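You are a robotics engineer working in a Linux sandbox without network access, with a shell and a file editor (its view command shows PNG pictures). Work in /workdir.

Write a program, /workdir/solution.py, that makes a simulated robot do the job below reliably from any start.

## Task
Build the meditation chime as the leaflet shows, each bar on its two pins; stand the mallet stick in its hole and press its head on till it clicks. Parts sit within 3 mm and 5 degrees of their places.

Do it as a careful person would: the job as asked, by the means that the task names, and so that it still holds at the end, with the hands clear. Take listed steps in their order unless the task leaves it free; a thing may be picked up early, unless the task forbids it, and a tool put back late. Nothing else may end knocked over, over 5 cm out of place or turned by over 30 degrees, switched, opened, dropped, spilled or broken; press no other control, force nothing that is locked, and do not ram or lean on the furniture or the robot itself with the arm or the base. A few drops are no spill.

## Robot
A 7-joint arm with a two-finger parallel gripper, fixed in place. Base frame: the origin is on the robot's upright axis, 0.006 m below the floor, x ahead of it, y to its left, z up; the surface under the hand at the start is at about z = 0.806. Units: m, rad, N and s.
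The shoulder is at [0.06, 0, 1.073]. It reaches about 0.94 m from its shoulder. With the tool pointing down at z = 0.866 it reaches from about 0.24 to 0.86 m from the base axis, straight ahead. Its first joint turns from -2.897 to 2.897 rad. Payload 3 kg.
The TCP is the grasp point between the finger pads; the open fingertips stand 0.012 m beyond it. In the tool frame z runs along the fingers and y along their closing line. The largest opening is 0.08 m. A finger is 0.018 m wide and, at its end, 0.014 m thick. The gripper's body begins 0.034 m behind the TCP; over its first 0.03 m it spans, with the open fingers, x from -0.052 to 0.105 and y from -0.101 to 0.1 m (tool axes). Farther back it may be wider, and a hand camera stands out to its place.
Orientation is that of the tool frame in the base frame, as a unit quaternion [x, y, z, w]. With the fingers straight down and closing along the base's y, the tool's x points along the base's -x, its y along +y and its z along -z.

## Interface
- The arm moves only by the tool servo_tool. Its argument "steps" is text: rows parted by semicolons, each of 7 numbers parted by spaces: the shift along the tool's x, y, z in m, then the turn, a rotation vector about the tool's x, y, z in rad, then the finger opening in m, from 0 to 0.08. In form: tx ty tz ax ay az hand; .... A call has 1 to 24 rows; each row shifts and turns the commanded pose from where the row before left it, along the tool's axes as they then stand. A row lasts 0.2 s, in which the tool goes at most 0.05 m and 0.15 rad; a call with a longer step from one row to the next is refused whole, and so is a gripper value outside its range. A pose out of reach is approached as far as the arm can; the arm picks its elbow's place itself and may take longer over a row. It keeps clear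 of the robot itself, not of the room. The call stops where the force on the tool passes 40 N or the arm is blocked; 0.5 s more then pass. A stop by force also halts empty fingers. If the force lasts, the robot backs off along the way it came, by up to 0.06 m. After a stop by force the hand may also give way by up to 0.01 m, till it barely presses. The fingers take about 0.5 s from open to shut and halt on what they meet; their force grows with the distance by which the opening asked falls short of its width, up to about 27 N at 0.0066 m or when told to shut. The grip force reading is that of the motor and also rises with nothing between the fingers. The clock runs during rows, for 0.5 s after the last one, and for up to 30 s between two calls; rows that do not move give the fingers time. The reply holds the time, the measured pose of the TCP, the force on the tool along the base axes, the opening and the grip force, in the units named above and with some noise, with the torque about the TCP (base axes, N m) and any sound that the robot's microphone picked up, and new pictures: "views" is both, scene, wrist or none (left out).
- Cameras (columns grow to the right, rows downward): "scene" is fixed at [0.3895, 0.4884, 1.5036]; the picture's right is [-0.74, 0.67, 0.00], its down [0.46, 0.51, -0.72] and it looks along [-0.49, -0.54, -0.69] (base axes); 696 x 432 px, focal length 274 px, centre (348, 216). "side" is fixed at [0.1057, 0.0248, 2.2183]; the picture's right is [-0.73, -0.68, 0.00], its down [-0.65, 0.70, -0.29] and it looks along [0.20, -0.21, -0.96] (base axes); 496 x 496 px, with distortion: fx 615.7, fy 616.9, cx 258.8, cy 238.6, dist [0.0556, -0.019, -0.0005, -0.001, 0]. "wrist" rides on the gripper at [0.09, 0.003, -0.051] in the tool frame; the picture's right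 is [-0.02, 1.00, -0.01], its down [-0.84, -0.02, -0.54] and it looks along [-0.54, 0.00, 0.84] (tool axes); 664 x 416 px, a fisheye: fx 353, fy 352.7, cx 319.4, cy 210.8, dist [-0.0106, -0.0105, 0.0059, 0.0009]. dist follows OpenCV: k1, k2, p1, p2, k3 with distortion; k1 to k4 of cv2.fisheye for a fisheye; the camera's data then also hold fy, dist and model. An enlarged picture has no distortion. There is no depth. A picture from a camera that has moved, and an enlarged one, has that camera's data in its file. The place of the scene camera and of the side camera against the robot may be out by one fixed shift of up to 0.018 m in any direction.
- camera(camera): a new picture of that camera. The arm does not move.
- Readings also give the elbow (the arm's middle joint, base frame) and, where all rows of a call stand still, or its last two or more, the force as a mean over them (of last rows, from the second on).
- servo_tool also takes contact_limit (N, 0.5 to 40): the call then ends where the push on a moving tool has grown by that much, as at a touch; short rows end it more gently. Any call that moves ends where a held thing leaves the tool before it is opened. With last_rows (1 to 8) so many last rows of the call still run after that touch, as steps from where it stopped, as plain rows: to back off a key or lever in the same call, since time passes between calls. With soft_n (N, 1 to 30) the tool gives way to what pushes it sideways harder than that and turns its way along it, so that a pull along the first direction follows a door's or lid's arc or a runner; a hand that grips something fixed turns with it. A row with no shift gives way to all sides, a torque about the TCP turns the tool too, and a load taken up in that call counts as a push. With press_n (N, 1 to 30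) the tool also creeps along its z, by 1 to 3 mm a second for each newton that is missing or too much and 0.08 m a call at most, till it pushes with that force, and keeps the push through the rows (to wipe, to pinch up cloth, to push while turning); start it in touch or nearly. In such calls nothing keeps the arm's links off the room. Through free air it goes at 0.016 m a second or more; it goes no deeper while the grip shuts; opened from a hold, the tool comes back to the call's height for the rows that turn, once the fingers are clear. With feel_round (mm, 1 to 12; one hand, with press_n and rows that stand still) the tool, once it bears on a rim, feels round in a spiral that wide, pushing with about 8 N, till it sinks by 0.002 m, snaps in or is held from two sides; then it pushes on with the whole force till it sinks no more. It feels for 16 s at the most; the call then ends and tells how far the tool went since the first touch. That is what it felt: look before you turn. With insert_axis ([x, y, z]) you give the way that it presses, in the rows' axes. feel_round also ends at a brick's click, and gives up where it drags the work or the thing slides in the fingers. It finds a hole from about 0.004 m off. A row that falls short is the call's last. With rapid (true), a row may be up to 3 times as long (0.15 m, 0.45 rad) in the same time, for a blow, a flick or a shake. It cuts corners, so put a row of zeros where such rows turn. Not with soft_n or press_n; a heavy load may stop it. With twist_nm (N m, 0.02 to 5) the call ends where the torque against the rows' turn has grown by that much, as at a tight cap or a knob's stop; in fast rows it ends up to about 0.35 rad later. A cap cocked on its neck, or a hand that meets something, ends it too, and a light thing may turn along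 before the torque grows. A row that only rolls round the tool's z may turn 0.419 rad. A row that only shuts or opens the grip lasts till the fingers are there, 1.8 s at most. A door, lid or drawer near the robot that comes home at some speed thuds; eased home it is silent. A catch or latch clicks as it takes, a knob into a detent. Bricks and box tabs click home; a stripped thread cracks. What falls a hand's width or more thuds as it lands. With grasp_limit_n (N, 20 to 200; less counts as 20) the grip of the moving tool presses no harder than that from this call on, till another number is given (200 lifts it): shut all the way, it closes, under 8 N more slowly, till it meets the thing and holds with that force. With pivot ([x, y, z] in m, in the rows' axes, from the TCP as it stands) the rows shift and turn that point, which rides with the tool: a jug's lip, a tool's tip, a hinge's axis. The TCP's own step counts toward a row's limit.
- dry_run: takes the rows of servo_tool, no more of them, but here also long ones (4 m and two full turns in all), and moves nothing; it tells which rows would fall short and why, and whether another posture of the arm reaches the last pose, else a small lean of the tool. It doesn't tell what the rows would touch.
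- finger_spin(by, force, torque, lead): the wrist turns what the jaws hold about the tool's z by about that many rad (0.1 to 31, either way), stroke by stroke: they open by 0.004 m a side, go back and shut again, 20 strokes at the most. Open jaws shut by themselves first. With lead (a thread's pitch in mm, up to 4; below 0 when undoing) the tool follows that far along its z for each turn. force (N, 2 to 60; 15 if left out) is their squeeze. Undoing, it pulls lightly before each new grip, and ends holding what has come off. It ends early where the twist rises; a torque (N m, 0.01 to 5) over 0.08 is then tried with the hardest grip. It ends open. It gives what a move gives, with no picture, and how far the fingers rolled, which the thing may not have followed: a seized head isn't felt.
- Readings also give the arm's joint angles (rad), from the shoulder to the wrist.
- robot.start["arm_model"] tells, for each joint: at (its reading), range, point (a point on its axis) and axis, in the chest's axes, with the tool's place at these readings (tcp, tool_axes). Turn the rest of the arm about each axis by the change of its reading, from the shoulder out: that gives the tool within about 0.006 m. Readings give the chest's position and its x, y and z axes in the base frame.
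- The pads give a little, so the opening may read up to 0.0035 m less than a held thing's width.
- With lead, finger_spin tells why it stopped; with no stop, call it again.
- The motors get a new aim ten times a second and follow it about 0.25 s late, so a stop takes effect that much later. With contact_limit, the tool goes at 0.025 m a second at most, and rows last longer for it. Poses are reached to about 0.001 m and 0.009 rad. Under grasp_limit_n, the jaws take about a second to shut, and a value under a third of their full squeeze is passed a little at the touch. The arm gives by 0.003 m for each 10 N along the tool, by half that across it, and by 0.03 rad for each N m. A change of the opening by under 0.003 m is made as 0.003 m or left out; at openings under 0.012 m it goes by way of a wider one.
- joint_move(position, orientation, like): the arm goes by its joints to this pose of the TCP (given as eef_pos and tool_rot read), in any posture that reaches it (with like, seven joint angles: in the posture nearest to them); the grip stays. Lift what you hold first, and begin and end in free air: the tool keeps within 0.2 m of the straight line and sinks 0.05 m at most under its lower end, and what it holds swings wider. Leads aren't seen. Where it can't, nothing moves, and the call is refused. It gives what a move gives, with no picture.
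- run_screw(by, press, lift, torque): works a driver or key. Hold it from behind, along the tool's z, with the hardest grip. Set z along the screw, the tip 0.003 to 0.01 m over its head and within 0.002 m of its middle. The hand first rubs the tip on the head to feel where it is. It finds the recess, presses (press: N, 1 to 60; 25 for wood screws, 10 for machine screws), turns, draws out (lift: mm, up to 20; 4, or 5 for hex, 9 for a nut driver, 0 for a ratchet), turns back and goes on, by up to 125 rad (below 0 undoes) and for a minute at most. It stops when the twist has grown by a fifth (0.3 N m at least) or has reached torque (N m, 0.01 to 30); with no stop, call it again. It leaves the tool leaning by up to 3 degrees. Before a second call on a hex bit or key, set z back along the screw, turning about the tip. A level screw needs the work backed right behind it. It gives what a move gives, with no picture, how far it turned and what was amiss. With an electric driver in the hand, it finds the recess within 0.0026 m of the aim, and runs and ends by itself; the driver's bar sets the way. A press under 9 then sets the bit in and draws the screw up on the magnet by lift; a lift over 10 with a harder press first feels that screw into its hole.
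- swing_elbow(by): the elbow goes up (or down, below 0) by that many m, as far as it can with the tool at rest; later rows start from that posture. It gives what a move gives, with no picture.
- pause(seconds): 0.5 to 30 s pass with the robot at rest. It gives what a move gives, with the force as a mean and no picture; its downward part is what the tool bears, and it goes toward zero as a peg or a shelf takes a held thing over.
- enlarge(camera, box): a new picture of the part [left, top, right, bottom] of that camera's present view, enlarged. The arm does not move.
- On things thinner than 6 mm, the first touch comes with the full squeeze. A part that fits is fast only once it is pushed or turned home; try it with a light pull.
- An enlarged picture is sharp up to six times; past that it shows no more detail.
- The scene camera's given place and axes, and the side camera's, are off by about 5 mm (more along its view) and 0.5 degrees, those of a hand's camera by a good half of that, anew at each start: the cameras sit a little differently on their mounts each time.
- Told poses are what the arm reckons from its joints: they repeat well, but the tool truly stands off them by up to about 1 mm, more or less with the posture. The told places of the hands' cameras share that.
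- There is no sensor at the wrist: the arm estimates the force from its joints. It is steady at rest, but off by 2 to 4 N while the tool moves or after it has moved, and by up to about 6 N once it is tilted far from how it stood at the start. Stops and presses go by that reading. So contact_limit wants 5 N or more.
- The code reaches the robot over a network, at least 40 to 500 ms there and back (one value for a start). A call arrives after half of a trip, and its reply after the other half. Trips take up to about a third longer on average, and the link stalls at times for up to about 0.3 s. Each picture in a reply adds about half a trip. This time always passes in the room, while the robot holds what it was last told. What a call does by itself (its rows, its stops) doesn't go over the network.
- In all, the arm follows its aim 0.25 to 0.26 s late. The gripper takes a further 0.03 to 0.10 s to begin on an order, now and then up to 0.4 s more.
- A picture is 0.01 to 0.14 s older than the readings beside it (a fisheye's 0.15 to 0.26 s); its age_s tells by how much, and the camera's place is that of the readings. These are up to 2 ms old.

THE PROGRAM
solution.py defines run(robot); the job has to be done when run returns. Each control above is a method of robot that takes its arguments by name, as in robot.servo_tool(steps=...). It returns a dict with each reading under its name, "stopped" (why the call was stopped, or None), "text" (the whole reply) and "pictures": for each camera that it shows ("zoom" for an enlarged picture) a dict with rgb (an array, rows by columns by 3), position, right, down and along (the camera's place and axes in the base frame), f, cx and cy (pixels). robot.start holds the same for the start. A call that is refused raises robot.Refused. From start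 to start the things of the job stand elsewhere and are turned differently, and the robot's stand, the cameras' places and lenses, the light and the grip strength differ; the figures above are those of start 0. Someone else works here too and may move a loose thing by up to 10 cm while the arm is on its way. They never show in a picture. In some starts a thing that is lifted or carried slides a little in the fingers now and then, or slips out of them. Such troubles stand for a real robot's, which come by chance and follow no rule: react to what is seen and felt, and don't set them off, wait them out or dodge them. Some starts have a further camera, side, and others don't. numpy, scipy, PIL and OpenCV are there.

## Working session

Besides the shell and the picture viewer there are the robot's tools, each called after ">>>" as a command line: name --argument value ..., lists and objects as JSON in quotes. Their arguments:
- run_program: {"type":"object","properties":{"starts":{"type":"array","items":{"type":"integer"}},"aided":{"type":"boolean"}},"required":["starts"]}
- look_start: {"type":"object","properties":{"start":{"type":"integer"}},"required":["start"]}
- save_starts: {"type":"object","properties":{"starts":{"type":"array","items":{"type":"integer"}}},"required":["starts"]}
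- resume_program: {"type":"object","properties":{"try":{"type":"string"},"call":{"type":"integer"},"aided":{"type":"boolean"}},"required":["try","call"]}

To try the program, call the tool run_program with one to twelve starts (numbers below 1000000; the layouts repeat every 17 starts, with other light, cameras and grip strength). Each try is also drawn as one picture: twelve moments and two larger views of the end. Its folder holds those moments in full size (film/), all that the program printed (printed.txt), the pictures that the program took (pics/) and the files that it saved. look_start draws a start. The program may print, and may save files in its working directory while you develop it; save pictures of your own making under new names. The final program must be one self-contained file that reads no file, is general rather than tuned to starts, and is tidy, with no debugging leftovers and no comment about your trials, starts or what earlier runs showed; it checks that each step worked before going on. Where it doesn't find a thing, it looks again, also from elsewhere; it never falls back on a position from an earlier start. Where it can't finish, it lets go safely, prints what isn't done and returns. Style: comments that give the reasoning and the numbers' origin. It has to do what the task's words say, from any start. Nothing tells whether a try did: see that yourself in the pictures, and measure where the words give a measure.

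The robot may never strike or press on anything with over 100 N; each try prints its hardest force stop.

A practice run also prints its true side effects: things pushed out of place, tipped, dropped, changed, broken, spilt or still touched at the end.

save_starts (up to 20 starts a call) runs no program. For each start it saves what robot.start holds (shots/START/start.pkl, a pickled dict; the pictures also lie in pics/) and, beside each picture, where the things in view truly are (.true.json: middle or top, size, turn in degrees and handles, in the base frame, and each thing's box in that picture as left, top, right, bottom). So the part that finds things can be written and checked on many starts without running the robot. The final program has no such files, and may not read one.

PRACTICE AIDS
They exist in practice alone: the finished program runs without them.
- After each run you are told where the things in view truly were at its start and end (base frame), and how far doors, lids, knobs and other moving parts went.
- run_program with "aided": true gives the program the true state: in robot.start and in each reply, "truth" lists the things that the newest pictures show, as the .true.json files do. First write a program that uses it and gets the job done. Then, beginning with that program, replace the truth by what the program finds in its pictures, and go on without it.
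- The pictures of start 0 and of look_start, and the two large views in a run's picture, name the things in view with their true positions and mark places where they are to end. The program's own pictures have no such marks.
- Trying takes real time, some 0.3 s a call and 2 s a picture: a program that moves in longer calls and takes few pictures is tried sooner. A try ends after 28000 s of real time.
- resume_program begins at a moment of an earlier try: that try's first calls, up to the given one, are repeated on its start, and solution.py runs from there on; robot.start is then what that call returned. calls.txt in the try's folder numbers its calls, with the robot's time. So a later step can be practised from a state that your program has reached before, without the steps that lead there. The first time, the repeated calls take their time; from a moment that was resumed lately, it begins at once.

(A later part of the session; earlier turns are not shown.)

```bash
cd /workdir && cat src/00_head.py src/10_geometry.py src/40_arm.py
```

```text
"""Build the meditation chime: two bridges, eight bars, the mallet stick and its head.

Everything is measured with the hand camera. Each part is a small model of convex
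solids. It is found by its outline on the bench and then fitted to the edges in the
pictures: where it lies, once more in the fingers, and again on its seat. Views of the
base from several sides first give the kit's size and the error of the camera's mount.
"""
import collections
import contextlib
import copy
import functools
import itertools

import cv2
import numpy as np
from scipy import fft
from scipy.optimize import least_squares
from scipy.spatial import ConvexHull, cKDTree
from scipy.spatial.transform import Rotation

MM = 0.001
UP = np.array([0.0, 0.0, 1.0])

# From the robot's description.
WIDE = 0.08            # largest opening
MAX_ROWS = 24          # rows in one servo_tool call
FINGERTIP = 0.012      # fingertips beyond the TCP
TOUCH = 8              # N that count as a touch; the force reading errs by up to 4 N
LIGHT = 5              # N, the lightest push that this reading can keep up
CREEP = 0.0015         # m a row toward a touch; at twice that, hard things already meet with 40 N
BENCH_GUESS = 0.80     # only where the first search looks; the true height is measured


# ---------------------------------------------------------------------------
# Poses (4 x 4 matrices)
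# ---------------------------------------------------------------------------

def unit(v):
    return v / np.maximum(np.linalg.norm(v, axis=-1, keepdims=True), 1e-12)


def wrap(angle):
    return (angle + np.pi) % (2 * np.pi) - np.pi


def both_ways(*sizes):
    return [0] + [sign * size for size in sizes for sign in (1, -1)]


def pose(shift=(0, 0, 0), turn=(0, 0, 0)):
    """A pose from its origin and a rotation vector or matrix."""
    result = np.eye(4)
    turn = np.asarray(turn, float)
    result[:3, :3] = turn if turn.ndim == 2 else cv2.Rodrigues(turn)[0]
    result[:3, 3] = shift
    return result


def pointing(shift, way):
    """A pose whose z is tipped the shortest way from straight up to that way."""
    return pose(shift, unit(np.cross(UP, way)) * np.arccos(np.clip(way[2], -1, 1)))


def inverse(frame):
    return pose(-frame[:3, 3] @ frame[:3, :3], frame[:3, :3].T)


def carry(frame, points):
    """Points given in a frame, expressed in that frame's parent."""
    return np.asarray(points) @ frame[:3, :3].T + frame[:3, 3]


def difference(start, end):
    """Shift and rotation vector from one pose to another, in the first one's axes."""
    step = inverse(start) @ end
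    return np.r_[step[:3, 3], Rotation.from_matrix(step[:3, :3]).as_rotvec()]


def heading(v):
    return np.arctan2(v[1], v[0])


def raised(frame, height):
    return pose(UP * height) @ frame


def levelled(frame, height):
    return pose((*frame[:2, 3], height), (0, 0, heading(frame[:3, 0])))


# ---------------------------------------------------------------------------
# The arm and its camera
# ---------------------------------------------------------------------------

def tool_pose(position, yaw, pitch=0.0):
    """Fingers down, the camera looking toward yaw; a positive pitch steepens its view."""
    return pose(position, (0, 0, yaw)) @ pose(turn=(0, np.pi + pitch, 0))


def backed(tool, distance):
    return tool @ pose((0, 0, -distance))


class Arm:
    """Turns poses in the base frame into the relative rows of servo_tool."""

    def __init__(self, robot):
        self.robot = robot
        self.sounds = ""
        self.read(robot.start)
        self.aim = self.tool
        self.opening = WIDE
        model = robot.start["arm_model"]
        self.shoulder, elbow, wrist = np.add(robot.start["chest position"], model["point"])[[1, 3, 5]]
        self.wrist, self.forearm = carry(inverse(self.tool), wrist), make_forearm()
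        self.length = np.linalg.norm(elbow - self.shoulder) + np.linalg.norm(wrist - elbow)
        # With the fingers down, the last joint reads the arm's bearing less the tool's yaw.
        # A lean adds to that reading, so 0.25 rad are kept in hand at both ends.
        self.mid_twist = -np.mean(model["range"][6])
        self.most_twist = np.ptp(model["range"][6]) / 2 - 0.25

    def read(self, reply):
        self.reply = reply
        self.tool = pose(reply["eef_pos"], Rotation.from_quat(reply["tool_rot"]).as_matrix())
        self.gap = reply["finger_gap"]
        self.force = np.array(reply["force"])  #dev
        self.sounds += str(reply.get("heard", ""))

    def bearing(self, point):
        return heading(point - self.shoulder)

    def to_polar(self, tool):
        """Radius, bearing, height, yaw from the wrist's mid-range, and lean off straight down."""
        place = tool[:3, 3]
        axis = np.cross(-UP, tool[:3, 2])
        lean = unit(axis) * np.arctan2(np.linalg.norm(axis), -tool[2, 2])
        yaw = heading(pose(turn=-lean)[:3, :3] @ -tool[:3, 0])
        twist = wrap(yaw - self.bearing(place) - self.mid_twist)
        return np.r_[np.linalg.norm((place - self.shoulder)[:2]), self.bearing(place), place[2], twist, lean]

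    def from_polar(self, polar):
        radius, bearing, height, twist = polar[:4]
        place = np.r_[self.shoulder[:2] + radius * np.array([np.cos(bearing), np.sin(bearing)]), height]
        return pose(place, polar[4:]) @ tool_pose((0, 0, 0), twist + bearing + self.mid_twist)

    def spare_reach(self, tool):
        """How far the arm is from straight, or from folded, at a pose; below 0 if it can't take that pose."""
        radius, _, _, twist = self.to_polar(tool)[:4]
        if radius < 0.2 or abs(twist) > self.most_twist:
            return -1.0
        shoulder = carry(inverse(tool), self.shoulder)
        aside = np.linalg.norm(shoulder[:2]) - np.linalg.norm(self.wrist[:2])
        span = np.hypot(aside, shoulder[2] - self.wrist[2])
        # The stated reach ends 7 mm short of the straight arm; as much again is the margin.
        # With the elbow at its stop, the wrist is 0.2 m from the shoulder.
        return min(self.length - 14 * MM - span, span - 0.21)

    def forearm_room(self, tool, points):
        """How far the forearm stays from the points at a tool pose, less 15 mm for a leaning elbow."""
        wrist = hub = carry(tool, self.wrist * UP)
        for _ in range(2):
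            back = self.shoulder - wrist
            rise = np.sqrt(max(self.length ** 2 - back @ back, 0)) / 2
            elbow = wrist + back / 2 + rise * unit(UP - back * back[2] / (back @ back))
            left = unit(np.cross(tool[:3, 2], elbow - hub))
            wrist = hub + np.cross(left, tool[:3, 2]) * np.linalg.norm(self.wrist[:2])
        along = unit(elbow - wrist)
        at = pose(wrist, np.column_stack([np.cross(left, along), left, along]))
        return self.forearm.distance(points, at).min(initial=1) - 15 * MM

    def drawn_in(self, tool):
        """The pose, brought toward the robot if it is too far out."""
        polar = self.to_polar(tool)
        polar[0] -= np.clip(-1.2 * self.spare_reach(tool), 0, 0.1) * (polar[0] > 0.5)
        return self.from_polar(polar)

    def between(self, start, end, step, turn):
        """Poses on the way round the robot, turning by the side that the last joint allows."""
        first, last = self.to_polar(start), self.to_polar(end)
        change = last - first
        length = np.linalg.norm(change[:3] * (1, max(first[0], last[0]), 1))
        angle = abs(change[1] + change[3]) + np.linalg.norm(change[4:])
        count = int(max(length / step, angle / turn)) + 1
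        return [self.from_polar(polar) for polar in np.linspace(first, last, count + 1)[1:]]

    def rows(self, path):
        steps = [difference(a, b) for a, b in zip([self.aim] + path, path)]
        return ";".join(" ".join(f"{x:.6f}" for x in (*step, self.opening)) for step in steps)

    def move(self, *targets, step=0.045, **options):
        """Go through the poses; False if the arm was stopped or fell short."""
        path = [self.aim]
        for target in targets:
            # A still row lets the arm, which follows 0.25 s late, catch up at each corner.
            path += self.between(path[-1], target, step, 0.14) + [target]
        for first in range(1, len(path), MAX_ROWS):
            chunk = path[first:first + MAX_ROWS]
            self.read(self.robot.servo_tool(steps=self.rows(chunk), **options))
            if self.reply["stopped"] or "out of reach" in self.reply["text"]:
                note("move ended", str(self.reply["stopped"])[:70], difference(chunk[-1], self.tool) * 1000, self.force)  #dev
                self.aim = self.got_to([self.aim] + chunk)
                return False
            self.aim = chunk[-1]
        return True

    def got_to(self, path):
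        """The arm's aim after a stop: as far along the path as the tool got, unless it left the path."""
        if "is now the measured one" in self.reply["text"]:
            return self.tool
        poses = [at for a, b in zip(path, path[1:]) for at in (a, *self.between(a, b, 0.3 * MM, 0.004))]
        gaps = [np.linalg.norm((at - self.tool) * (0.1, 0.1, 0.1, 1)) for at in poses]
        return poses[np.argmin(gaps)] if min(gaps) < 3 * MM else self.tool

    def correct_aim(self):
        """In free air poses are reached to 1 mm and 0.009 rad; beyond that the reckoned aim has drifted."""
        target, error = self.aim, difference(self.aim, self.tool)
        if np.linalg.norm(error[:3]) > 1.8 * MM or np.linalg.norm(error[3:]) > 0.012:
            note("off aim", error * 1000)  #dev
            self.aim = self.tool
            self.move(target)

    def settle(self, target):
        """Reach a nearby pose to about half of the motors' step; False if something is in the way.

        The aim keeps the correction, so a straight move from it stays on the line.
        """
        aim = target
        for _ in range(5):
            if not self.move(aim, step=0.005, contact_limit=TOUCH):
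                return False
            shift = target[:3, 3] - self.tool[:3, 3]
            turn = self.tool[:3, :3] @ difference(self.tool, target)[3:]
            shift, turn = shift * (abs(shift) > 0.55 * MM), turn * (abs(turn) > 0.0052)
            if not shift.any() and not turn.any():
                break
            aim = pose(self.aim[:3, 3] + np.clip(0.8 * shift, -MM, MM), 0.8 * turn) @ pose(turn=self.aim[:3, :3])
        note("settled", _, difference(target, self.tool) * 1000)  #dev
        return True

    def press(self, force, **options):
        """Push along the tool's z, or along insert_axis, for 2 s; the aim creeps on with it.

        The arm gives like a spring, so a firm push is eased off again before anything else is done.
        """
        before = self.tool
        for push in [force] + [LIGHT] * (force > TOUCH):
            self.read(self.robot.servo_tool(steps=self.rows([self.aim] * 10), press_n=push, **options))
        self.aim = pose((self.tool - before)[:3, 3]) @ self.aim

    def shift(self, by, **options):
        return self.move(pose(by) @ self.aim, **options)

    def grip(self, opening):
        self.opening = float(np.clip(opening, 0, WIDE))
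        self.read(self.robot.servo_tool(steps=self.rows([self.aim] * 3)))

    def raise_elbow(self):
        """The elbow creeps sideways over many moves; upright it stays away from the room."""
        bearing = self.bearing(self.tool[:3, 3])
        if abs((self.reply["elbow"] - self.shoulder) @ (-np.sin(bearing), np.cos(bearing), 0)) > 0.05:
            self.read(self.robot.swing_elbow(by=0.3))

    def unwind(self):
        """Passing upright, the upper arm can leave joints 1 and 3 half a turn round, near their ends.

        They are turned back high up, where the upper arm is upright again and the tool stays put meanwhile.
        """
        if abs(self.reply["joint angles"][2]) < 1.7:
            return
        _, bearing, height, twist = self.to_polar(self.aim)[:4]
        above = self.from_polar(np.r_[0.55, bearing, self.shoulder[2] + 0.17, twist, 0, 0, 0])
        if self.move(self.drawn_in(raised(self.aim, above[2, 3] - height)), above):
            like = [bearing, 0, 0, self.reply["joint angles"][3], 0, self.reply["joint angles"][5], -twist - self.mid_twist]
            turn = Rotation.from_matrix(above[:3, :3]).as_quat()
            self.read(self.robot.joint_move(position=above[:3, 3].tolist(), orientation=turn.tolist(), like=like))
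            note("unwound", np.array(self.reply["joint angles"]))  #dev


class Camera:
    """The hand camera."""

    def __init__(self, arm):
        self.arm = arm
        self.lens = arm.robot.start["pictures"]["wrist"]
        self.size = np.array(np.shape(self.lens["rgb"])[1::-1])
        self.mount = inverse(arm.tool) @ told_pose(self.lens)
        self.mount_error = np.eye(4)

    def enlarge(self, box):
        reply = self.arm.robot.enlarge(camera="wrist", box=[int(edge) for edge in box])
        return View(reply["pictures"]["zoom"], self.mount_error, make_hand(self.arm.gap, self.arm.tool))

    def wide_view(self):
        return self.enlarge((0, 0, *self.size))

    def view(self, point=None, share=1.0):
        """A square round a point, or round the middle; its side is a share of the picture's height."""
        side, middle = int(self.size[1] * share), self.size / 2
        if point is not None:
            ray = unit(carry(inverse(self.arm.tool @ self.mount), point))
            middle = unit(ray[:2]) * np.arccos(ray[2]) * self.lens["f"] + (self.lens["cx"], self.lens["cy"])
        corner = np.int32(np.clip(middle - side / 2, 0, self.size - side))
        return self.enlarge((*corner, *(corner + side)))

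    def stance(self, point, height, yaw, pitch):
        """The tool pose from which the camera, that high above a point, looks at it."""
        tool = tool_pose((0, 0, 0), yaw, pitch)
        camera = tool @ self.mount
        return pose(point - carry(camera, (0, 0, -height / camera[2, 2]))) @ tool
```

```bash
cd /workdir && cat src/50_bench.py
```

```text
# ---------------------------------------------------------------------------
# What lies where, and how the hand gets about without touching it
# ---------------------------------------------------------------------------

class Setback(Exception):
    """A step didn't work out."""


class Blocked(Setback):
    """The hand didn't get where it was going."""


# How far a pose may be off before a fit: three shifts in mm, three turns in mrad.
ON_THE_LEVEL = (5, 5, 1, 2, 2, 30)
AS_IT_LAY = (5, 5, 4, 20, 20, 50)
ANYHOW = (15, 15, 15, 300, 300, 100)

# A right fit has 0.8 to 1 of its outline on edges, less in shade; a wrong one about 0.4.
SEEN = 0.6


class Bench:
    def __init__(self, robot):
        self.arm = Arm(robot)
        self.camera = Camera(self.arm)
        self.base = make_base()
        self.bridges = [make_bridge(), make_bridge()]
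        self.bars = [make_bar(number, colour) for number, colour in enumerate(BAR_PAINTS)]
        self.stick, self.head = make_stick(), make_head()
        self.parts = [self.base, *self.bridges, *self.bars, self.stick, self.head]
        self.built = [self.base]
        self.held, self.in_hand = None, None            # the part in the fingers, and its pose there
        self.lost_at = collections.defaultdict(list)    # where parts went missing
        self.snags = []                                 # tool poses that turned out to be blocked
        self.bump_height = 0.0                          # the highest that the hand has met something unmapped
        self.mm = MM                                    # one model millimetre at this kit's size
        self.level = BENCH_GUESS
        self.clutter = np.zeros((0, 3))                 # points on tall things that aren't parts
        self.boards = np.zeros((0, 3))                  # points on the boards and rails

    def others(self, *parts):
        return [part for part in self.parts if part.pose is not None and part not in parts]

    # -- getting about --

    def obstacles(self, *without):
        return np.vstack([self.clutter] + [part.skin() for part in self.others(*without)])

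    def room(self, tools, points):
        """The least distance of the forearm, the hand and its load from the points, over some tool poses."""
        hand = make_hand(WIDE, np.eye(4))
        movers = [(hand, hand.pose)] + [(self.held, self.in_hand)] * (self.held is not None)
        return min(*(part.distance(points, tool @ offset).min(initial=1) for tool in tools for part, offset in movers),
                   *(self.arm.forearm_room(tool, points) for tool in tools))

    def snagged(self, tool):
        """How often a pose like this one, within some 2 cm and 0.3 rad, has been blocked."""
        return sum(np.exp(-np.sum((difference(snag, tool) * (50, 50, 50, 3, 3, 1)) ** 2)) for snag in self.snags)

    def move(self, *targets, **options):
        """Move the arm and keep track of its load; False if it was stopped."""
        arrived = self.arm.move(*targets, **options)
        self.track_load()
        return arrived

    def track_load(self):
        if self.held:
            self.held.pose = self.arm.tool @ self.in_hand
            # The thinnest part is 8 mm thick, and the opening reads 3.5 mm short at most.
            if self.arm.gap < 3.5 * MM:
                lost, self.held = self.held, None
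                self.lose(lost)
                raise Setback(f"the {lost.name} slipped out of the fingers")

    def travel(self, target):
        """Go up, across and down, no higher than it takes to clear everything by 15 mm."""
        self.arm.raise_elbow()
        self.arm.unwind()
        ends, points = (self.arm.aim, target), self.obstacles(self.held)
        for height in max(self.bump_height + 0.05, *(end[2, 3] for end in ends)) + np.arange(0, 0.25, 0.025):
            way = [self.arm.drawn_in(raised(end, height - end[2, 3])) for end in ends]
            if self.room(self.arm.between(*way, 0.02, 0.15), points) > 15 * MM:
                break
        note("travel at", (height - self.level) * 1000)  #dev
        if not self.move(*way, target):
            self.snags.append(target)
            if self.arm.reply["stopped"]:
                self.bump_height = max(self.bump_height, self.arm.tool[2, 3])
            raise Blocked("the arm was stopped on its way")
        self.arm.correct_aim()

    def stand_over(self, point, height, turn=0.0, pitch=0.25):
        """Aim the camera at a point, as nearly from the given side and slant as there is room."""
        points = self.obstacles(self.held)
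        options = itertools.product((0, 0.06, 0.12), (turn, turn / 2, 0), (0, 0.15, 0.3, 0.45, 0.6))
        tools = (self.camera.stance(point, height + higher, self.arm.bearing(point) + yaw, pitch - slant)
                 for higher, yaw, slant in options)
        free = (tool for tool in tools
                if self.arm.spare_reach(tool) > 0.02 and self.snagged(tool) < 0.1 and self.room([tool], points) > 20 * MM)
        for tool in itertools.islice(free, 2):
            with contextlib.suppress(Blocked):
                self.travel(tool)
                return True
        return False

    def three_views(self):
        """Views from here, from 5 cm aside and from 5 cm farther in or out."""
        polar = self.arm.to_polar(self.arm.aim)
        views = [self.camera.view()]
        for change in ((0, 0.05 / polar[0]), (np.copysign(0.05, 0.3 - polar[0]), 0)):
            place = self.arm.from_polar(polar + np.pad(change, (0, 5)))[:3, 3]
            self.move(pose(place, self.arm.aim[:3, :3]))
            views.append(self.camera.view())
        return views

    def views_round(self, part):
        """Close views from two sides, which fix its height and tilt as one can't; the head's socket wants three."""
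        share = 1.0 if part.turns else 0.6 if part is self.head else 0.75
        turns = (3.0, 0.9, -0.9, 0, 2.0) if part is self.head else (0.9, -0.9, 0, 2.0, 3.0)
        views = (self.camera.view(part.middle, share) for turn in turns
                 if self.stand_over(part.middle, 0.19, turn, -0.15) and self.in_sight(part))
        return list(itertools.islice(views, 2 + (part is self.head)))

    def in_sight(self, part):
        eye = (self.arm.tool @ self.camera.mount)[:3, 3]
        sight, clutter = unit(eye - part.middle), self.clutter - part.middle
        barring = (np.linalg.norm(np.cross(clutter, sight), axis=1) < 20 * MM) & (clutter @ sight > 0)
        return barring.sum() < 5 and not self.base.hides(part.middle[None], eye)[0]

    # -- the base, the kit's size and the camera's mount --

    def resize(self, factor):
        self.mm *= factor
        for part in self.parts:
            part.resize(self.mm / MM)

    def sight_base(self, view, middle, half):
        """Find the base in one view. A kit of another size looks nearer or farther there."""
        starts = [pose((found[:3, 3] - view.eye) * farther) @ found
                  for _, found in search(self.base, view, middle, half, cell=4 * MM)
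                  for farther in (0, -0.04, 0.04, -0.08)]
        self.base.pose = starts[0]
        return fit([self.base], [view], (20, 20, 30, 15, 15, 60), reach=8, starts=starts[1:])

    def find_base(self):
        """Look round from the start's height, which is clear of everything on the bench."""
        height = max(self.arm.tool[2, 3], self.level + 0.33)
        for bearing in (0.2, -0.5, 0.9, -1.2, 1.6, -1.9):
            self.travel(self.arm.from_polar(np.r_[0.38, bearing, height, -self.arm.mid_twist, 0, 0, 0]))
            middle = np.r_[self.arm.tool[:2, 3], self.level + BASE_HEIGHT * self.mm]
            for _, found in search(self.base, self.camera.wide_view(), middle, 0.55, cell=4 * MM, count=1):
                if self.stand_over(found[:3, 3], 0.36):
                    view = self.camera.view()
                    seen = self.sight_base(view, found[:3, 3], 0.3)
                    note("base", _, seen)  #dev
                    if seen > 0.7:
                        return view
                    self.base.pose = None
        raise Setback("the base wasn't found")

    def calibrate(self):
        """Find the base's pose, its size and the mount error that agree with views from all sides."""
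        sightings = [(self.find_base(), self.base.pose)]
        self.agree(sightings)
        for turn, pitch, height in ((-1.6, -0.1, 0.24), (-0.5, 0.55, 0.3), (0.3, -0.15, 0.23),
                                    (1.5, 0.45, 0.3), (3.0, 0.0, 0.25)):
            known = self.base.pose
            if self.stand_over(known[:3, 3], height, turn, pitch):
                view = self.camera.view()
                seen = self.sight_base(view, known[:3, 3], 0.26)
                note("calibration view", seen)  #dev
                if seen > 0.7:
                    sightings.append((view, self.base.pose))
            self.base.pose = known
            self.agree(sightings)
        if len(sightings) < 3:
            raise Setback("the base couldn't be measured")
        self.touch_base()

    def touch_base(self):
        """The views tell least how far up the fingers the camera sits; a touch on the base tells that."""
        spot = carry(self.base.pose, (0, 40 * self.mm, 0))
        touch = backed(tool_pose(spot, self.arm.bearing(spot)), FINGERTIP)
        self.arm.opening = 0
        self.travel(raised(touch, 0.015))
        if not self.move(raised(touch, -6 * MM), step=CREEP, contact_limit=TOUCH):
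            note("touch base", (self.arm.tool - touch)[:3, 3] * 1000, self.arm.force)  #dev
            self.arm.press(LIGHT)
            error = np.clip(self.arm.tool[2, 3] - touch[2, 3], -3 * MM, 3 * MM)
            note("touch base", error * 1000, self.arm.force)  #dev
            camera = self.camera
            camera.mount_error = pose(-error * camera.mount[2, :3]) @ camera.mount_error
            self.base.pose, self.level = raised(self.base.pose, error), self.level + error
        self.move(raised(touch, 0.03))
        note("after press", difference(self.arm.aim, self.arm.tool) * 1000)  #dev
        self.arm.opening = WIDE

    def agree(self, sightings):
        start = levelled(self.base.pose, self.base.place[2])
        corners = self.base.solids[0][:4] * 0.8

        def misfit(x):
            base, size, mount_error = start @ pose(x[:3], (0, 0, x[3])), 1 + x[4], pose(x[5:8], x[8:])
            # The mount is good to 3 mm and 5 mrad, the guessed height to 10 mm, a view to 0.3 mm.
            errors = [x[5:8] / (3 * MM), x[8:] / 0.005,
                      [(base[2, 3] - BASE_HEIGHT * self.mm * size - BENCH_GUESS) / (10 * MM)]]
            for view, seen_at in sightings:
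                seen = carry(inverse(view.pose) @ seen_at, corners)
                reckoned = carry(inverse(view.told @ mount_error) @ base, corners * size)
                errors.append(np.cross(unit(seen), reckoned).ravel() / (0.3 * MM * size))
            return np.concatenate(errors)

        x = least_squares(misfit, np.zeros(11), x_scale=MM, loss="soft_l1", f_scale=2).x
        self.base.pose = start @ pose(x[:3], (0, 0, x[3]))
        self.camera.mount_error = pose(x[5:8], x[8:])
        self.resize(1 + x[4])
        # A sighting of the resized base lies as much farther along its line of sight.
        sightings[:] = [(view, pose((at[:3, 3] - view.eye) * x[4]) @ at) for view, at in sightings]
        self.level = self.base.place[2] - BASE_HEIGHT * self.mm
        note("agree", len(sightings), "size", self.mm * 1e6, "level", self.level * 1000, "mount", x[5:] * 1000, "base", self.base.place * 1000)  #dev

    def fit_chime(self, views, **options):
        """Fit the base and all that is built on it. It starts level each time, so errors don't add up."""
        place_parts(self.built, levelled(self.base.pose, self.level + BASE_HEIGHT * self.mm))
        return fit(self.built, views, ON_THE_LEVEL, self.others(*self.built), **options)

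    def seek_base(self):
        """Find the base again after it has been moved, with all that is built on it."""
        known = self.base.pose
        for turn in (0, 1.5, -1.5):
            if self.stand_over(known[:3, 3], 0.36, turn):
                view = self.camera.view()
                # Bars may hide the marks that tell its two ends apart.
                starts = [found @ pose(turn=(0, 0, half_turn)) for half_turn in (0, np.pi)
                          for _, found in search(self.base, view, known[:3, 3], 0.3, cell=3 * MM)]
                if self.fit_chime([view], reach=8, starts=starts) > 0.7:
                    return
                place_parts(self.built, known)
        raise Setback("the base wasn't found")

    # -- the loose parts --

    def behind(self):
        """The direction across the base, away from the robot and the bench's front edge."""
        across = self.base.pose[:3, 1]
        return across * np.sign((self.base.place - self.arm.shoulder) @ across)

    def stations(self):
        """Places to look at: the parts are laid out up to 0.45 m beside the base and 0.3 m behind it."""
        return [carry(self.base.pose, (x, 0, -BASE_HEIGHT * self.mm)) + y * self.behind()
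                for x, y in ((0.33, 0.0), (0.2, 0.17), (-0.05, 0.19), (-0.3, 0.2), (-0.33, -0.02))]

    def survey(self):
        self.calibrate()
        looks = [(station, self.three_views()) for station in self.stations() if self.stand_over(station, 0.36)]
        for part in (*self.bars, *self.bridges, self.stick, self.head):
            self.spot(part, looks)
        self.map_clutter(looks)
        self.map_boards(looks)

    def map_boards(self, looks):
        loads = self.others(self.base, self.stick, self.head)
        cloud = np.vstack([board_points(views[0], station + UP * BOARD_HEIGHT * self.mm, 0.28, self.base, loads)
                           for station, views in looks])
        # Set 3 mm low, the points don't count against fingertips that stop just over them.
        self.boards = cloud[np.unique((cloud / (4 * MM)).round(), axis=0, return_index=True)[1]] - UP * 3 * MM

    def map_clutter(self, looks):
        clouds = [self.clutter]
        for station, (first, *partners) in looks:
            one, other = (stereo_points(first, partner, station, 0.32) for partner in partners)
            # Wood grain makes false points along one baseline, but not the same along both.
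            if len(one) and len(other):
                clouds.append(one[cKDTree(other).query(one)[0] < 4 * MM])
        cloud = np.unique((np.vstack(clouds) / (4 * MM)).round(), axis=0) * 4 * MM
        cloud = cloud[cloud[:, 2] > self.level + 12 * MM]
        for part in self.others():
            cloud = cloud[part.distance(cloud) > 20 * MM]
        # A surface has some 25 points within 12 mm of each; stray points have few.
        cloud = cloud[cKDTree(cloud).query(cloud, 12)[0][:, -1] < 12 * MM]
        # Low points are told from the bench too poorly, but for those at the foot of something tall.
        self.clutter = cloud[cKDTree(cloud[cloud[:, 2] > self.level + 30 * MM]).query(cloud)[0] < 25 * MM]

    def rests(self, part, fallen):
        """The heights over the bench and the attitudes at which to search for a part's origin."""
        floors = [RAIL_HEIGHT if part in self.bars else BOARD_HEIGHT if part in self.bridges else BOARD_HEIGHT / 2]
        attitudes = [np.eye(4)]
        if fallen:
            floors = [BOARD_HEIGHT / 2, RAIL_HEIGHT, BASE_HEIGHT, BASE_HEIGHT + BRIDGE_HEIGHT + BAR_THICKNESS]
            attitudes += [pose(turn=(np.pi / 2, 0, 0))] * (part is not self.head)
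        return [(floor * self.mm - carry(lying, part.corners)[:, 2].min(), lying)
                for floor, lying in itertools.product(floors, attitudes)]

    def leanings(self, part):
        """Poses from which to fit a part that may lean on something."""
        if part is self.head or part is self.stick and part.pose[2, 2] > 0.9:
            return []
        length = np.eye(3)[part.extent.argmax()]
        across = unit(np.cross(part.pose[2, :3], length))
        return [part.turned(pitch * across) @ inverse(part.pose) @ part.turned(roll * length)
                for pitch in both_ways(0.22, 0.45) for roll in both_ways(*[0.5] * bool(part.turns))][1:]

    def lose(self, part):
        self.lost_at[part].append(part.middle)
        part.pose = None

    def seek(self, part):
        """Look for a lost part round where it was last, then all over the bench."""
        self.arm.opening = WIDE
        last = (self.lost_at[part] or [self.base.place])[-1]
        for place in sorted((last, self.base.place, *self.stations()), key=lambda place: np.linalg.norm(place - last)):
            station = np.r_[place[:2], self.level]
            if not self.stand_over(station, 0.3):
                continue
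            views = self.three_views()
            # Whatever moved this part may have moved its neighbours.
            moved = [other for other in self.others(*self.built) if np.linalg.norm(other.middle - station) < 0.15
                     and support([other], views, self.others(other), if_hidden=1.0) < 0.4]
            for other in moved:
                self.lose(other)
            for sought in (*moved, part):
                if sought is self.stick or not self.spot(sought, [(station, views)], least=1.25):
                    self.spot(sought, [(station, views)], fallen=True)
            if part.pose is not None:
                return
        raise Setback(f"the {part.name} wasn't found")

    def matches(self, part, looks, fallen):
        for station, views in looks:
            if part is self.stick:
                found = [search_stick(views, station + UP * 6 * MM, 0.24, self.mm, upright) for upright in {True, not fallen}]
            else:
                found = [search(part, views[0], station + UP * height, 0.28, lying, count=3 if part.turns else 8)
                         for height, lying in self.rests(part, fallen)]
            yield from ((score, at, views) for score, at in itertools.chain(*found))

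    def spot(self, part, looks, fallen=False, least=1.0):
        """Set the part's pose to its best match in the looks; False if none is good enough.

        Support and half the score add up to 1.1 to 1.4 for the right thing, to 0.9 for look-alikes.
        """
        others, best = self.others(part), None
        matches = [match for match in self.matches(part, looks, fallen)
                   if all(other.distance(carry(match[1], [part.centre]))[0] > 0 for other in others)]
        for score, part.pose, views in sorted(matches, key=lambda match: -match[0])[:8 if fallen else 5]:
            if fallen:
                seen = fit([part], views, self.allowed(part, ANYHOW), others, 8, self.leanings(part))
            else:
                seen = fit([part], views, self.allowed(part, np.multiply(AS_IT_LAY, 2)), others)
            note("   ", part.name, score, seen, carry(inverse(self.base.pose), part.middle) * 1000, part.pose[2, :3] * 10)  #dev
            # A match counts for less each time that a closer look doesn't bear it out.
            seen -= 0.1 * sum(np.linalg.norm(place - part.middle) < 15 * MM for place in self.lost_at[part][1:])
            # A part's picture in the leaflet fits only if it is sunk into the bench.
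            if seen + score / 2 > least and part.bottom > self.level - 6 * MM:
                least, best = seen + score / 2, part.pose
                if seen > 0.95:
                    break
        part.pose = best
        note("spotted", part.name, least, best is not None and truth_error(part))  #dev
        return best is not None

    def allowed(self, part, slack):
        """A ball's outline doesn't show its turns."""
        return (*slack[:3], 0.1, 0.1, 0.1) if part is self.head else slack
```

```bash
cd /workdir && cat src/60_grasp.py; cat build.sh; cat dev/x_feel.py; cat dev/x_loop.py; cat dev/x_drop.py
```

```text
# ---------------------------------------------------------------------------
# Choosing a grasp. Costs are in points: 1 is about 4 mm off a bar's middle or 2 degrees
# of lean, 12 is a likely touch. The grasps of a part come cheapest first.
# ---------------------------------------------------------------------------

Grasp = collections.namedtuple("Grasp", "cost hold width opening")  # hold: the tool in the part's frame
Slide = collections.namedtuple("Slide", "touch way")                # the tool on the part, and its shift
HOPELESS = 60       # the cost of being some 3 mm inside something
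MOST_LEAN = 1.15    # rad; with the hand leaning farther, the wrist's joints come near their ends


def closeness(gap, wanted):
    return 12 * (max(0, 1 - gap / wanted) + max(0, -gap))


def by_fingertips(tip, yaw, pitch=0.0):
    """The tool pose with the middle between the fingertips at a point."""
    return backed(tool_pose(tip, yaw, pitch), FINGERTIP)


def fingertips(opening, thickness=14.3):
    """The outer corners of the fingertips in the tool frame."""
    return plate(-9, 9, -opening / 2 / MM - thickness, opening / 2 / MM + thickness, 12) * MM


def withdrawn(tool, height):
    """The way out of a grasp: along the fingers for the first 2 cm, then straight up."""
    return raised(backed(tool, min(height, 0.02) / max(-tool[2, 2], 0.65)), max(height - 0.02, 0))


def off_the_floor(hold, opening, part, floor=None):
    """The hold, raised till the fingertips just clear what the part lies on."""
    lowest = carry(part.pose @ hold, fingertips(opening))[:, 2].min()
    return pose(part.pose[2, :3] * max(0, (floor or part.bottom) + 0.7 * MM - lowest)) @ hold


def beam_grasps(part, depth):
    """Across a bar or a bridge, best at the middle, where its weight doesn't turn it."""
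    slope = np.arctan2(part.pose[2, 1], part.pose[2, 2])
    quarters = round(slope / (np.pi / 2))
    length, width, height = part.extent[[0, 2, 1] if quarters % 2 else [0, 1, 2]]
    body = pose(part.centre, (-quarters * np.pi / 2, 0, 0))
    # The pads turn a part square only from a small roll; one that leans is also tried level.
    rolls = np.array([0, 1, -1, 2, -2]) * min(height / width, 1) / 6.5
    level = quarters * np.pi / 2 - slope
    rolls = np.r_[rolls, level + rolls[:3]] if abs(level) > rolls.max() else rolls
    # The spare opening, and how far off the middle: a finger may have to pass close to one side.
    plays = ((14, 0), (8, 0), (5, 0), (10, 3), (10, -3), (10, 4), (10, -4))
    options = itertools.product(both_ways(0.125, 0.25, 0.4), (0, np.pi), both_ways(0.15, 0.3, 0.5, 0.75), rolls, plays)
    costed = [(abs(along) * length / MM / 4 + 30 * abs(pitch) + 45 * abs(roll) + 12 / (play / 2 - abs(aside)),
               along, yaw, pitch, roll, play, aside) for along, yaw, pitch, roll, (play, aside) in options]
    for cost, along, yaw, pitch, roll, play, aside in sorted(costed):
        opening = width + play * MM + abs(roll) * depth
        tip = (along * length, aside * MM, height / 2 - depth - abs(roll) * width / 2)
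        hold = off_the_floor(body @ pose(turn=(roll, 0, 0)) @ by_fingertips(tip, yaw, pitch), opening, part)
        bite = height / 2 - carry(inverse(body) @ hold, fingertips(width, 0))[:, 2]
        if min(bite[:2].max(), bite[2:].max()) > depth / 2:
            yield Grasp(cost, hold, width, opening)


def point_grasps(part, point, width, yaws, plays, floor=None):
    """With a point of the part where the pads' grooves cross, 8 mm from their tips.

    The hand stays nearly level along its closing line and leans by 0.9 rad at most.
    """
    options = itertools.product(yaws, np.arange(-31, 32) * 0.1, plays)
    costed = [(30 * abs(pitch) + 8 / (play / 2 - abs(aside)) + abs(aside) / 2, yaw, pitch, play, aside)
              for yaw, pitch, (play, aside) in options]
    for cost, yaw, pitch, play, aside in sorted(costed):
        hold = by_fingertips(point, yaw, pitch) @ pose((0, aside * MM, 8 * MM))
        _, across, down = part.pose[2, :3] @ hold[:3, :3]
        if abs(across) < 0.15 and -down > np.cos(0.91):
            yield Grasp(cost, off_the_floor(hold, width + play * MM, part, floor), width, width + play * MM)


def stick_grasps(stick, yaws, mm):
    """Best by the top end, which then shows above the pads and still ends 20 mm short of the palm."""
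    grasps = []
    for down, radius in ((18, SHAFT_RADIUS), (45, SHAFT_RADIUS), (75, SHAFT_RADIUS), (120, SLEEVE_RADIUS)):
        point = -UP * down * MM
        # Lying, it offers so little to hold that the tips are aimed 2 mm too low, to be stopped by touch.
        floor = carry(stick.pose, point)[2] - (radius + 2 + 12 * abs(stick.pose[2, 2])) * MM
        for grasp in point_grasps(stick, point, 2 * radius * mm, yaws, ((30, 0), (12, 0), (12, 4), (12, -4)), floor):
            # Taken too far out of line it has to be laid down again, and then any angle will do.
            grasps.append(grasp._replace(cost=down / 10 + (grasp.cost if -grasp.hold[2, 2] > np.cos(MOST_LEAN) else 45)))
    return sorted(grasps, key=lambda grasp: grasp.cost)


class Planner:
    """Weighs tool poses by the room for the hand there and by the arm's reach."""

    def __init__(self, bench, part):
        self.bench, self.arm, self.part = bench, bench.arm, part
        self.skins = np.vstack([bench.boards] + [other.skin() for other in bench.others(part)])
        self.own_skin = carry(inverse(part.pose), part.skin())
        self.coarse = np.vstack([self.skins, bench.clutter])[::5]
        self.body = make_hand(0, None, fingers=False)
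        self.fingers = functools.lru_cache(None)(lambda opening: make_hand(opening, None, body=False))

    def strain(self, tool):
        """The cost of a nearly straight arm, which is inexact, of a far turn, and of a pose like a blocked one."""
        spare = self.arm.spare_reach(tool)
        turn = self.arm.to_polar(tool)[3] - self.arm.to_polar(self.arm.aim)[3]
        return np.inf if spare < 0 else max(0, 30 - spare / MM) / 2 + abs(turn) / 4 + 12 * self.bench.snagged(tool)

    def cost(self, tool, opening, limit=np.inf):
        """The strain, and the cost of coming close to things on the way in; counted only up to a limit."""
        cost = self.strain(tool)
        # The bench is known to 2 mm, but unmapped things up to 25 mm high may lie on it.
        lowest = carry(tool, self.body.corners)[:, 2].min()
        cost += np.maximum(0, np.array([25, 2]) - (lowest - self.bench.level) / MM) @ (0.4, 10)
        if cost >= limit:
            return cost
        apart = abs(self.skins[:, 0] - tool[0, 3]), abs(self.skins[:, 1] - tool[1, 3])
        tall = self.skins[(np.maximum(*apart) < 0.17) & (self.skins[:, 2] > lowest - 0.01)]
        close, clutter = self.skins[np.maximum(*apart) < 0.06], self.bench.clutter
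        # Modelled parts are known to 1 or 2 mm. The clutter's points scatter by 5 mm, so several
        # have to agree, and they leave out blank patches, so they count double.
        for piece, points, wanted in ((self.fingers(opening), close, 2), (self.body, tall, 6),
                                      (self.body, clutter, 24), (self.fingers(opening), clutter, 10)):
            if cost < limit and len(points):
                gaps = np.min([piece.distance(points, withdrawn(tool, up)) for up in (0, 0.02, 0.06)], axis=0)
                gap = (np.sort(gaps)[:8].mean() if points is clutter else gaps.min()) / MM
                cost += closeness(gap, wanted) * (2 if points is clutter else 1)
        return cost if cost >= limit else cost + closeness(self.arm.forearm_room(tool, self.coarse) / MM, 15)

    def rubbing(self, at):
        """The cost of the part itself running into things at a pose."""
        return 4 * max(0, -self.part.distance(np.vstack([self.skins, self.bench.clutter]), at).min() / MM)

    def best_grasp(self, at, grasps, least):
        best = None
        for grasp in itertools.takewhile(lambda grasp: grasp.cost < least, grasps):
            tool = at @ grasp.hold
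            cost = grasp.cost + self.cost(tool, grasp.opening, least - grasp.cost)
            if cost < least:
                cost += closeness(self.body.distance(self.own_skin, grasp.hold).min() / MM, 3)
                # The last look before the grasp shouldn't be barred by the chime.
                eye = (withdrawn(tool, 0.03) @ self.bench.camera.mount)[:3, 3]
                cost += 6 * any(other.hides(carry(at, [self.part.centre]), eye)[0] for other in self.bench.built)
            if cost < least:
                least, best = cost, grasp
        return least, best

    def best_slide(self, way, least):
        """How to set the shut fingertips on the part to draw it along that way."""
        part, best = self.part, None
        steps = [pose(way * share) for share in np.linspace(0, 1, int(np.linalg.norm(way) / 0.03) + 2)]
        rubbing = max(self.rubbing(step @ part.pose) for step in steps) - self.rubbing(part.pose)
        # Turned a quarter, the tips wouldn't fit between a bridge's pins.
        yaws = np.arange(0, 6, np.pi / 2 if part in self.bench.bars else np.pi) + heading(part.pose[:3, 0])
        for pitch, aside, yaw in itertools.product(both_ways(0.3), both_ways(4), yaws):
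            touch = by_fingertips(part.top + part.pose[:3, 1] * (1, 1, 0) * aside * MM, yaw, pitch)
            cost = rubbing + 20 * abs(pitch) + abs(aside) / 4
            if cost < least and cost + self.cost(touch, 0, least - cost) < least:
                cost += max(self.cost(step @ touch, 0, least - cost) for step in steps)
                if cost < least:
                    least, best = cost, Slide(touch, way)
        return least, best

    def plan(self, grasps):
        """The cheapest grasp, and the slide that has to make room for it first, if any."""
        part, slide = self.part, None
        grasps, spares = itertools.tee(grasps)
        least, best = self.best_grasp(part.pose, grasps, np.inf)
        # A ball would roll, the stick fall, and a part with a peg through it take the base along.
        slides = part.turns and self.rubbing(part.pose) < 10
        plain = [grasp for grasp in itertools.takewhile(lambda grasp: grasp.cost < min(least, 30), spares)
                 if np.isclose(grasp.opening - grasp.width, 14 * MM)]
        shifts = itertools.product(both_ways(25, 50, 75, 100, 130), both_ways(6, 10, 15, 25, 40))
        for effort, along, aside in sorted((6 + abs(along) / 6 + abs(aside) / 4, along, aside) for along, aside in shifts)[1:]:
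            way = carry(pose(turn=(0, 0, heading(part.pose[:3, 0]))), (along * MM, aside * MM, 0))
            # The bench ends not far in front of the base.
            if slides and effort < least and way @ self.bench.behind() > -30 * MM:
                cost, grasp = self.best_grasp(pose(way) @ part.pose, plain, least - effort)
                extra, found = self.best_slide(way, least - effort - cost) if grasp else (0, None)
                if found:
                    least, best, slide = effort + cost + extra, grasp, found
        if best is None:
            raise Setback(f"the {part.name} is out of reach")
        note("plan", least, best.cost, best.hold[:3, 3] * 1000, best.hold[:3, 2] * 57.3, self.arm.to_polar(part.pose @ best.hold)[3] * 57.3, best.opening * 1000, *(("DRAG", slide.way @ part.pose[:3, :3] * 1000) if slide else ()))  #dev
        return best, slide


#!/bin/bash
cd /workdir
if [ "$1" = final ]; then cat src/[0-9]*.py | grep -v '#dev$' > solution.py
else cat src/[0-9]*.py dev/hook.py > solution.py; fi
python3 -m py_compile solution.py && wc -l solution.py

def _build(self):
    self.survey(); s=self.stick; a=self.arm
    for pitch in (0.7,0):
        for sg in (1,-1):
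            hold=by_fingertips((0,0,-.018),a.bearing(s.place)+PSI-heading(s.pose[:3,0]),sg*pitch)@pose((0,0,.008))
            if inverse(hold)[0,2]<=1e-6: break
        self.grasps=lambda part:[Grasp(0,hold,.0078,.036)]
        self.pick(s)
        tf=lambda h,spin:self.seat(s)@pose(UP*h)@spin@inverse(self.in_hand)
        pl=Planner(self,s); spin=min(self.spins(12),key=lambda q:pl.cost(tf(0,q),.02)); ov=self.overlap(s)
        self.travel(tf(ov+.03,spin)); self.confirm_chime([self.camera.view()])
        for name,opt in (('press',dict()),('soft',dict(soft_n=2)),('feel',dict(feel_round=4))):
            o=f'{pitch} {name}:'
            for off in ((0,0),(1.5,0),(-1.5,0),(3,0),(-3,0),(0,1.5),(0,-1.5),(0,3)):
                self.move(tf(ov+.008,spin),step=.02); self.measure_load(self.camera.view()); a.correct_aim()
                n=pose(turn=(0,0,heading(a.tool[:3,1])+np.pi/2))[:3,:2]@off*MM
                a.settle(pose(n)@tf(ov+.004,spin)); self.lower(s,.004+.003); z0=self.off_seat(s)[0][2]; t0=a.reply['time']
                if z0>ov-.006:
                    a.read(a.robot.servo_tool(steps=a.rows([a.aim]*10),press_n=12,insert_axis=(-a.tool[2,:3]).tolist(),**opt)); note('TXT',name,off,a.reply['stopped'],{k:v for k,v in a.reply.items() if 'feel' in k or 'felt' in k},'measured one' in a.reply['text']); a.aim=a.tool
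                o+=f' {off}:{z0*1e3:.0f}>{self.off_seat(s)[0][2]*1e3:.0f}/{a.reply["time"]-t0:.0f}s'.replace(', ',',')
                self.move(raised(a.aim,ov+.008-self.off_seat(s)[0][2]),step=.01)
            print(o)
        self.place(s)
Job.build=_build; PSI=1.2

# drop the part ROUNDS times, re-taking it from its seat each time
def _build(self):
    global _R
    _R=np.random.default_rng(SEED)
    self.survey(); part=PART(self); DROPS.clear()
    for k in range(ROUNDS):
        DROPS[part.name.split()[-1]]=_N[part]+EACH
        if part in self.built:
            self.built.remove(part)
            try: self.pick(part)
            except Setback as e: note('SETBACK',e)
        self.lost_at.clear(); self.snags.clear()
        self.install(part)
_ld=Job.lay_down
def _ld2(self):
    self._laying=1
    try: _ld(self)
    finally: self._laying=0
Job.build=_build; Job.lay_down=_ld2; MOST_STEPS=14; EACH=1

_travel=Bench.travel; _move=Arm.move
def _tr(self,target):
    h=self.held
    if h and DROPS.get(h.name.split()[-1],0)>_N[h] and not getattr(self,'_laying',0):
        _N[h]+=1; self.arm._drop=_R.uniform(*SPAN)
    _travel(self,target)
def _mv(self,*targets,**o):
    f=getattr(self,'_drop',None)
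    if f is None: return _move(self,*targets,**o)
    self._drop=None; path=[self.aim]
    for t in targets[:2]: path+=self.between(path[-1],t,.045,.14)
    path=path[1:]; k=min(int(f*len(path)),17); a,b=path[:k+1],(path[k+1:k+3] or [path[k]])
    r=self.rows(a); self.aim=a[-1]; self.opening=min(WIDE,self.gap+.012); r+=';'+self.rows(b+[b[-1]]); self.aim=b[-1]
    self.read(self.robot.servo_tool(steps=r))
    if self.reply['stopped']: self.aim=self.tool
    self.grip(0); note('DROP',f); return False
Bench.travel=_tr; Arm.move=_mv; _N=collections.Counter()
def _build(self):
    global _R
    _R=np.random.default_rng(SEED+int(abs(self.arm.tool[:3,3].sum())*1e4))
    self.survey()
    self.bridges.sort(key=lambda bridge: np.linalg.norm(bridge.place - self.base.place))
    for part in PARTS(self):
        try: self.install(part)
        except Setback as e:
            note('FAILED',e)
            if part not in self.bars: raise
            if self.held: self.lay_down()
    print('missing',[p.name for p in PARTS(self) if p not in self.built])
Job.build=_build
MOST_STEPS=10; SEED=0; SPAN=(.1,.9)
DROPS={'bar':1}; PARTS=lambda s:(*s.bridges,*s.bars)
```

```bash
cd /workdir && cat runs/021_start14/printed.txt | cut -c1-260 | head -30; tail -30 runs/021_start14/log.txt | cut -c1-200; cat S | head -30; ls runs | tr '\n' ' '
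```

```text
0.7 press: (0,0):9>9/0s (1.5,0):23>23/3s (-1.5,0):9>9/0s (3,0):23>23/3s (-3,0):23>23/3s (0,1.5):23>23/3s (0,-1.5):23>23/3s (0,3):23>23/2s
0.7 soft: (0,0):8>8/0s (1.5,0):23>23/3s (-1.5,0):9>9/0s (3,0):23>23/3s (-3,0):10>10/0s (0,1.5):23>23/3s (0,-1.5):23>23/3s (0,3):23>23/2s
0.7 feel: (0,0):23>23/17s (1.5,0):22>22/17s (-1.5,0):22>22/17s (3,0):22>22/17s (-3,0):22>22/17s (0,1.5):22>22/17s (0,-1.5):23>23/17s (0,3):22>22/17s
Stopped: the stick isn't where it was. Not in place: stick, head.
3, 3] @ frame[:3, :3], frame[:3, :3].T)
                 ~~~~~^^^^^^^
TypeError: 'NoneType' object is not subscriptable

c273 p45 t922 lowered [-3.2 1.4 22.4] [1.2 -1.5 1.8]
c274 p46 t922 refit stick 0.92 [-0.3 0.1 0.1 -2.5 3.6 -0.0] truth err [1.1 1.7 -0.8]
c274 p46 t922 in hand [-20.3 -0.1 -18.6] [-629.5 -8.2 -777.0]
c274 p46 t922 chime 0.91 [-0.2 -0.2 0.2 -0.3 0.2 0.4] truth err [0.6 -1.0 1.3]
c274 p46 t922 is on? [-2.9 1.0 22.3] 0.00 0.40
c275 p46 t925 travel at 279.67
c277 p47 t928 travel at 390.61
c279 p48 t934 refit stick 0.36 [1.2 15.2 -1.8 -218.3 32.7 1.8] truth err [-123.9 16.4 220.7]
c279 p48 t934 Traceback (most recent call last):
  File "solution.py", line 1946, in run
    try: _run(_Spy(robot))
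         ~~~~^^^^^^^^^^^^^
  File "solution.py", line 1909, in run
    job.withdraw()
    ~~~~~~~~~~~~^^
  File "solution.py", line 1893, in withdraw
    self.lay_down()
    ~~~~~~~~~~~~~^^
  File "solution.py", line 1801, in lay_down
    planner, hold = Planner(self, part), inverse(self.in_hand)
                    ~~~~~~~^^^^^^^^^^^^
  File "solution.py", line 1385, in __init__
    self.own_skin = carry(inverse(part.pose), part.skin())
                          ~~~~~~~^^^^^^^^^^^
  File "solution.py", line 65, in inverse
    return pose(-frame[:3, 3] @ frame[:3, :3], frame[:3, :3].T)
                 ~~~~~^^^^^^^
TypeError: 'NoneType' object is not subscriptable

c279 p48 t934 cpu 18.04
#!/usr/bin/env python3
# S run... : one line per part
import sys,re
for r in sys.argv[1:]:
    out='#'+r
    for l in open(f'/workdir/runs/{r}/log.txt'):
        w=l.split()
        if len(w)<4 or not re.match(r'c\d+$',w[0]): continue
        p,m=w[1],' '.join(w[3:])
        if m.startswith('====='): out+=f'\n{p} {w[4]}:'
        elif m.startswith('SETBACK'): out+=f' !{p}:'+re.sub(r"the |out of fingers|something is in|where it was",'',m[8:].replace('the ',''))[:26].strip()
        elif m.startswith('spotted') and ':' in out: out+=f' {w[4][:3]}'+('?' if 'False' in m else '+')
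        elif m.startswith('touch T') or m.startswith('touch F'): out+=f' slide{p}'
        elif m.startswith('plan'): plan=float(w[4])
        elif m.startswith('gripped'): out+=f' g{plan:.0f}'
        elif m.startswith('lowered'): out+=' L'
        elif m.startswith('lay down'): out+=f' lay{p}'
        elif m.startswith('socket') and float(w[4])>6: out+=f' sock{w[4][:-3]}/{w[5][:-3]}'
        elif m.startswith('head press'): out+=f' P{w[5]}'
        elif m.startswith('on seat'):
            v=[float(x) for x in re.search(r'\[(.*)\]',m)[1].split()]; out+=f' ={sum(x*x for x in v)**.5:.1f}'
        elif m.startswith('>') and 'snap' not in m and 'left the tool' not in m: out+=f' >{p}:'+re.sub(r'servo_tool|stopped in row \d+:|the |None','',m[2:]).strip()[:42]
        elif re.match('FAILED|REFUSED|Traceback',m): out+=f' {p} '+m[:80]
    print(out)
002_start4 003_start4 004_start4 005_start4 006_start0 006_start13 006_start3 006_start6 007_start0 007_start13 007_start21 007_start6 008_start13 008_start4 009_start13 009_start4 010_start0 010_start1 010_start12 010_start2 010_start3 010_start5 010_start6 010_start9 011_start5 012_start0 012_start1 013_start11 013_start5 014_start11 014_start5 015_start3 015_start6 016_start10 016_start7 016_start8 017_start12 017_start14 017_start2 017_start9 018_start14 019_start14 020_start14 021_start14 
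```

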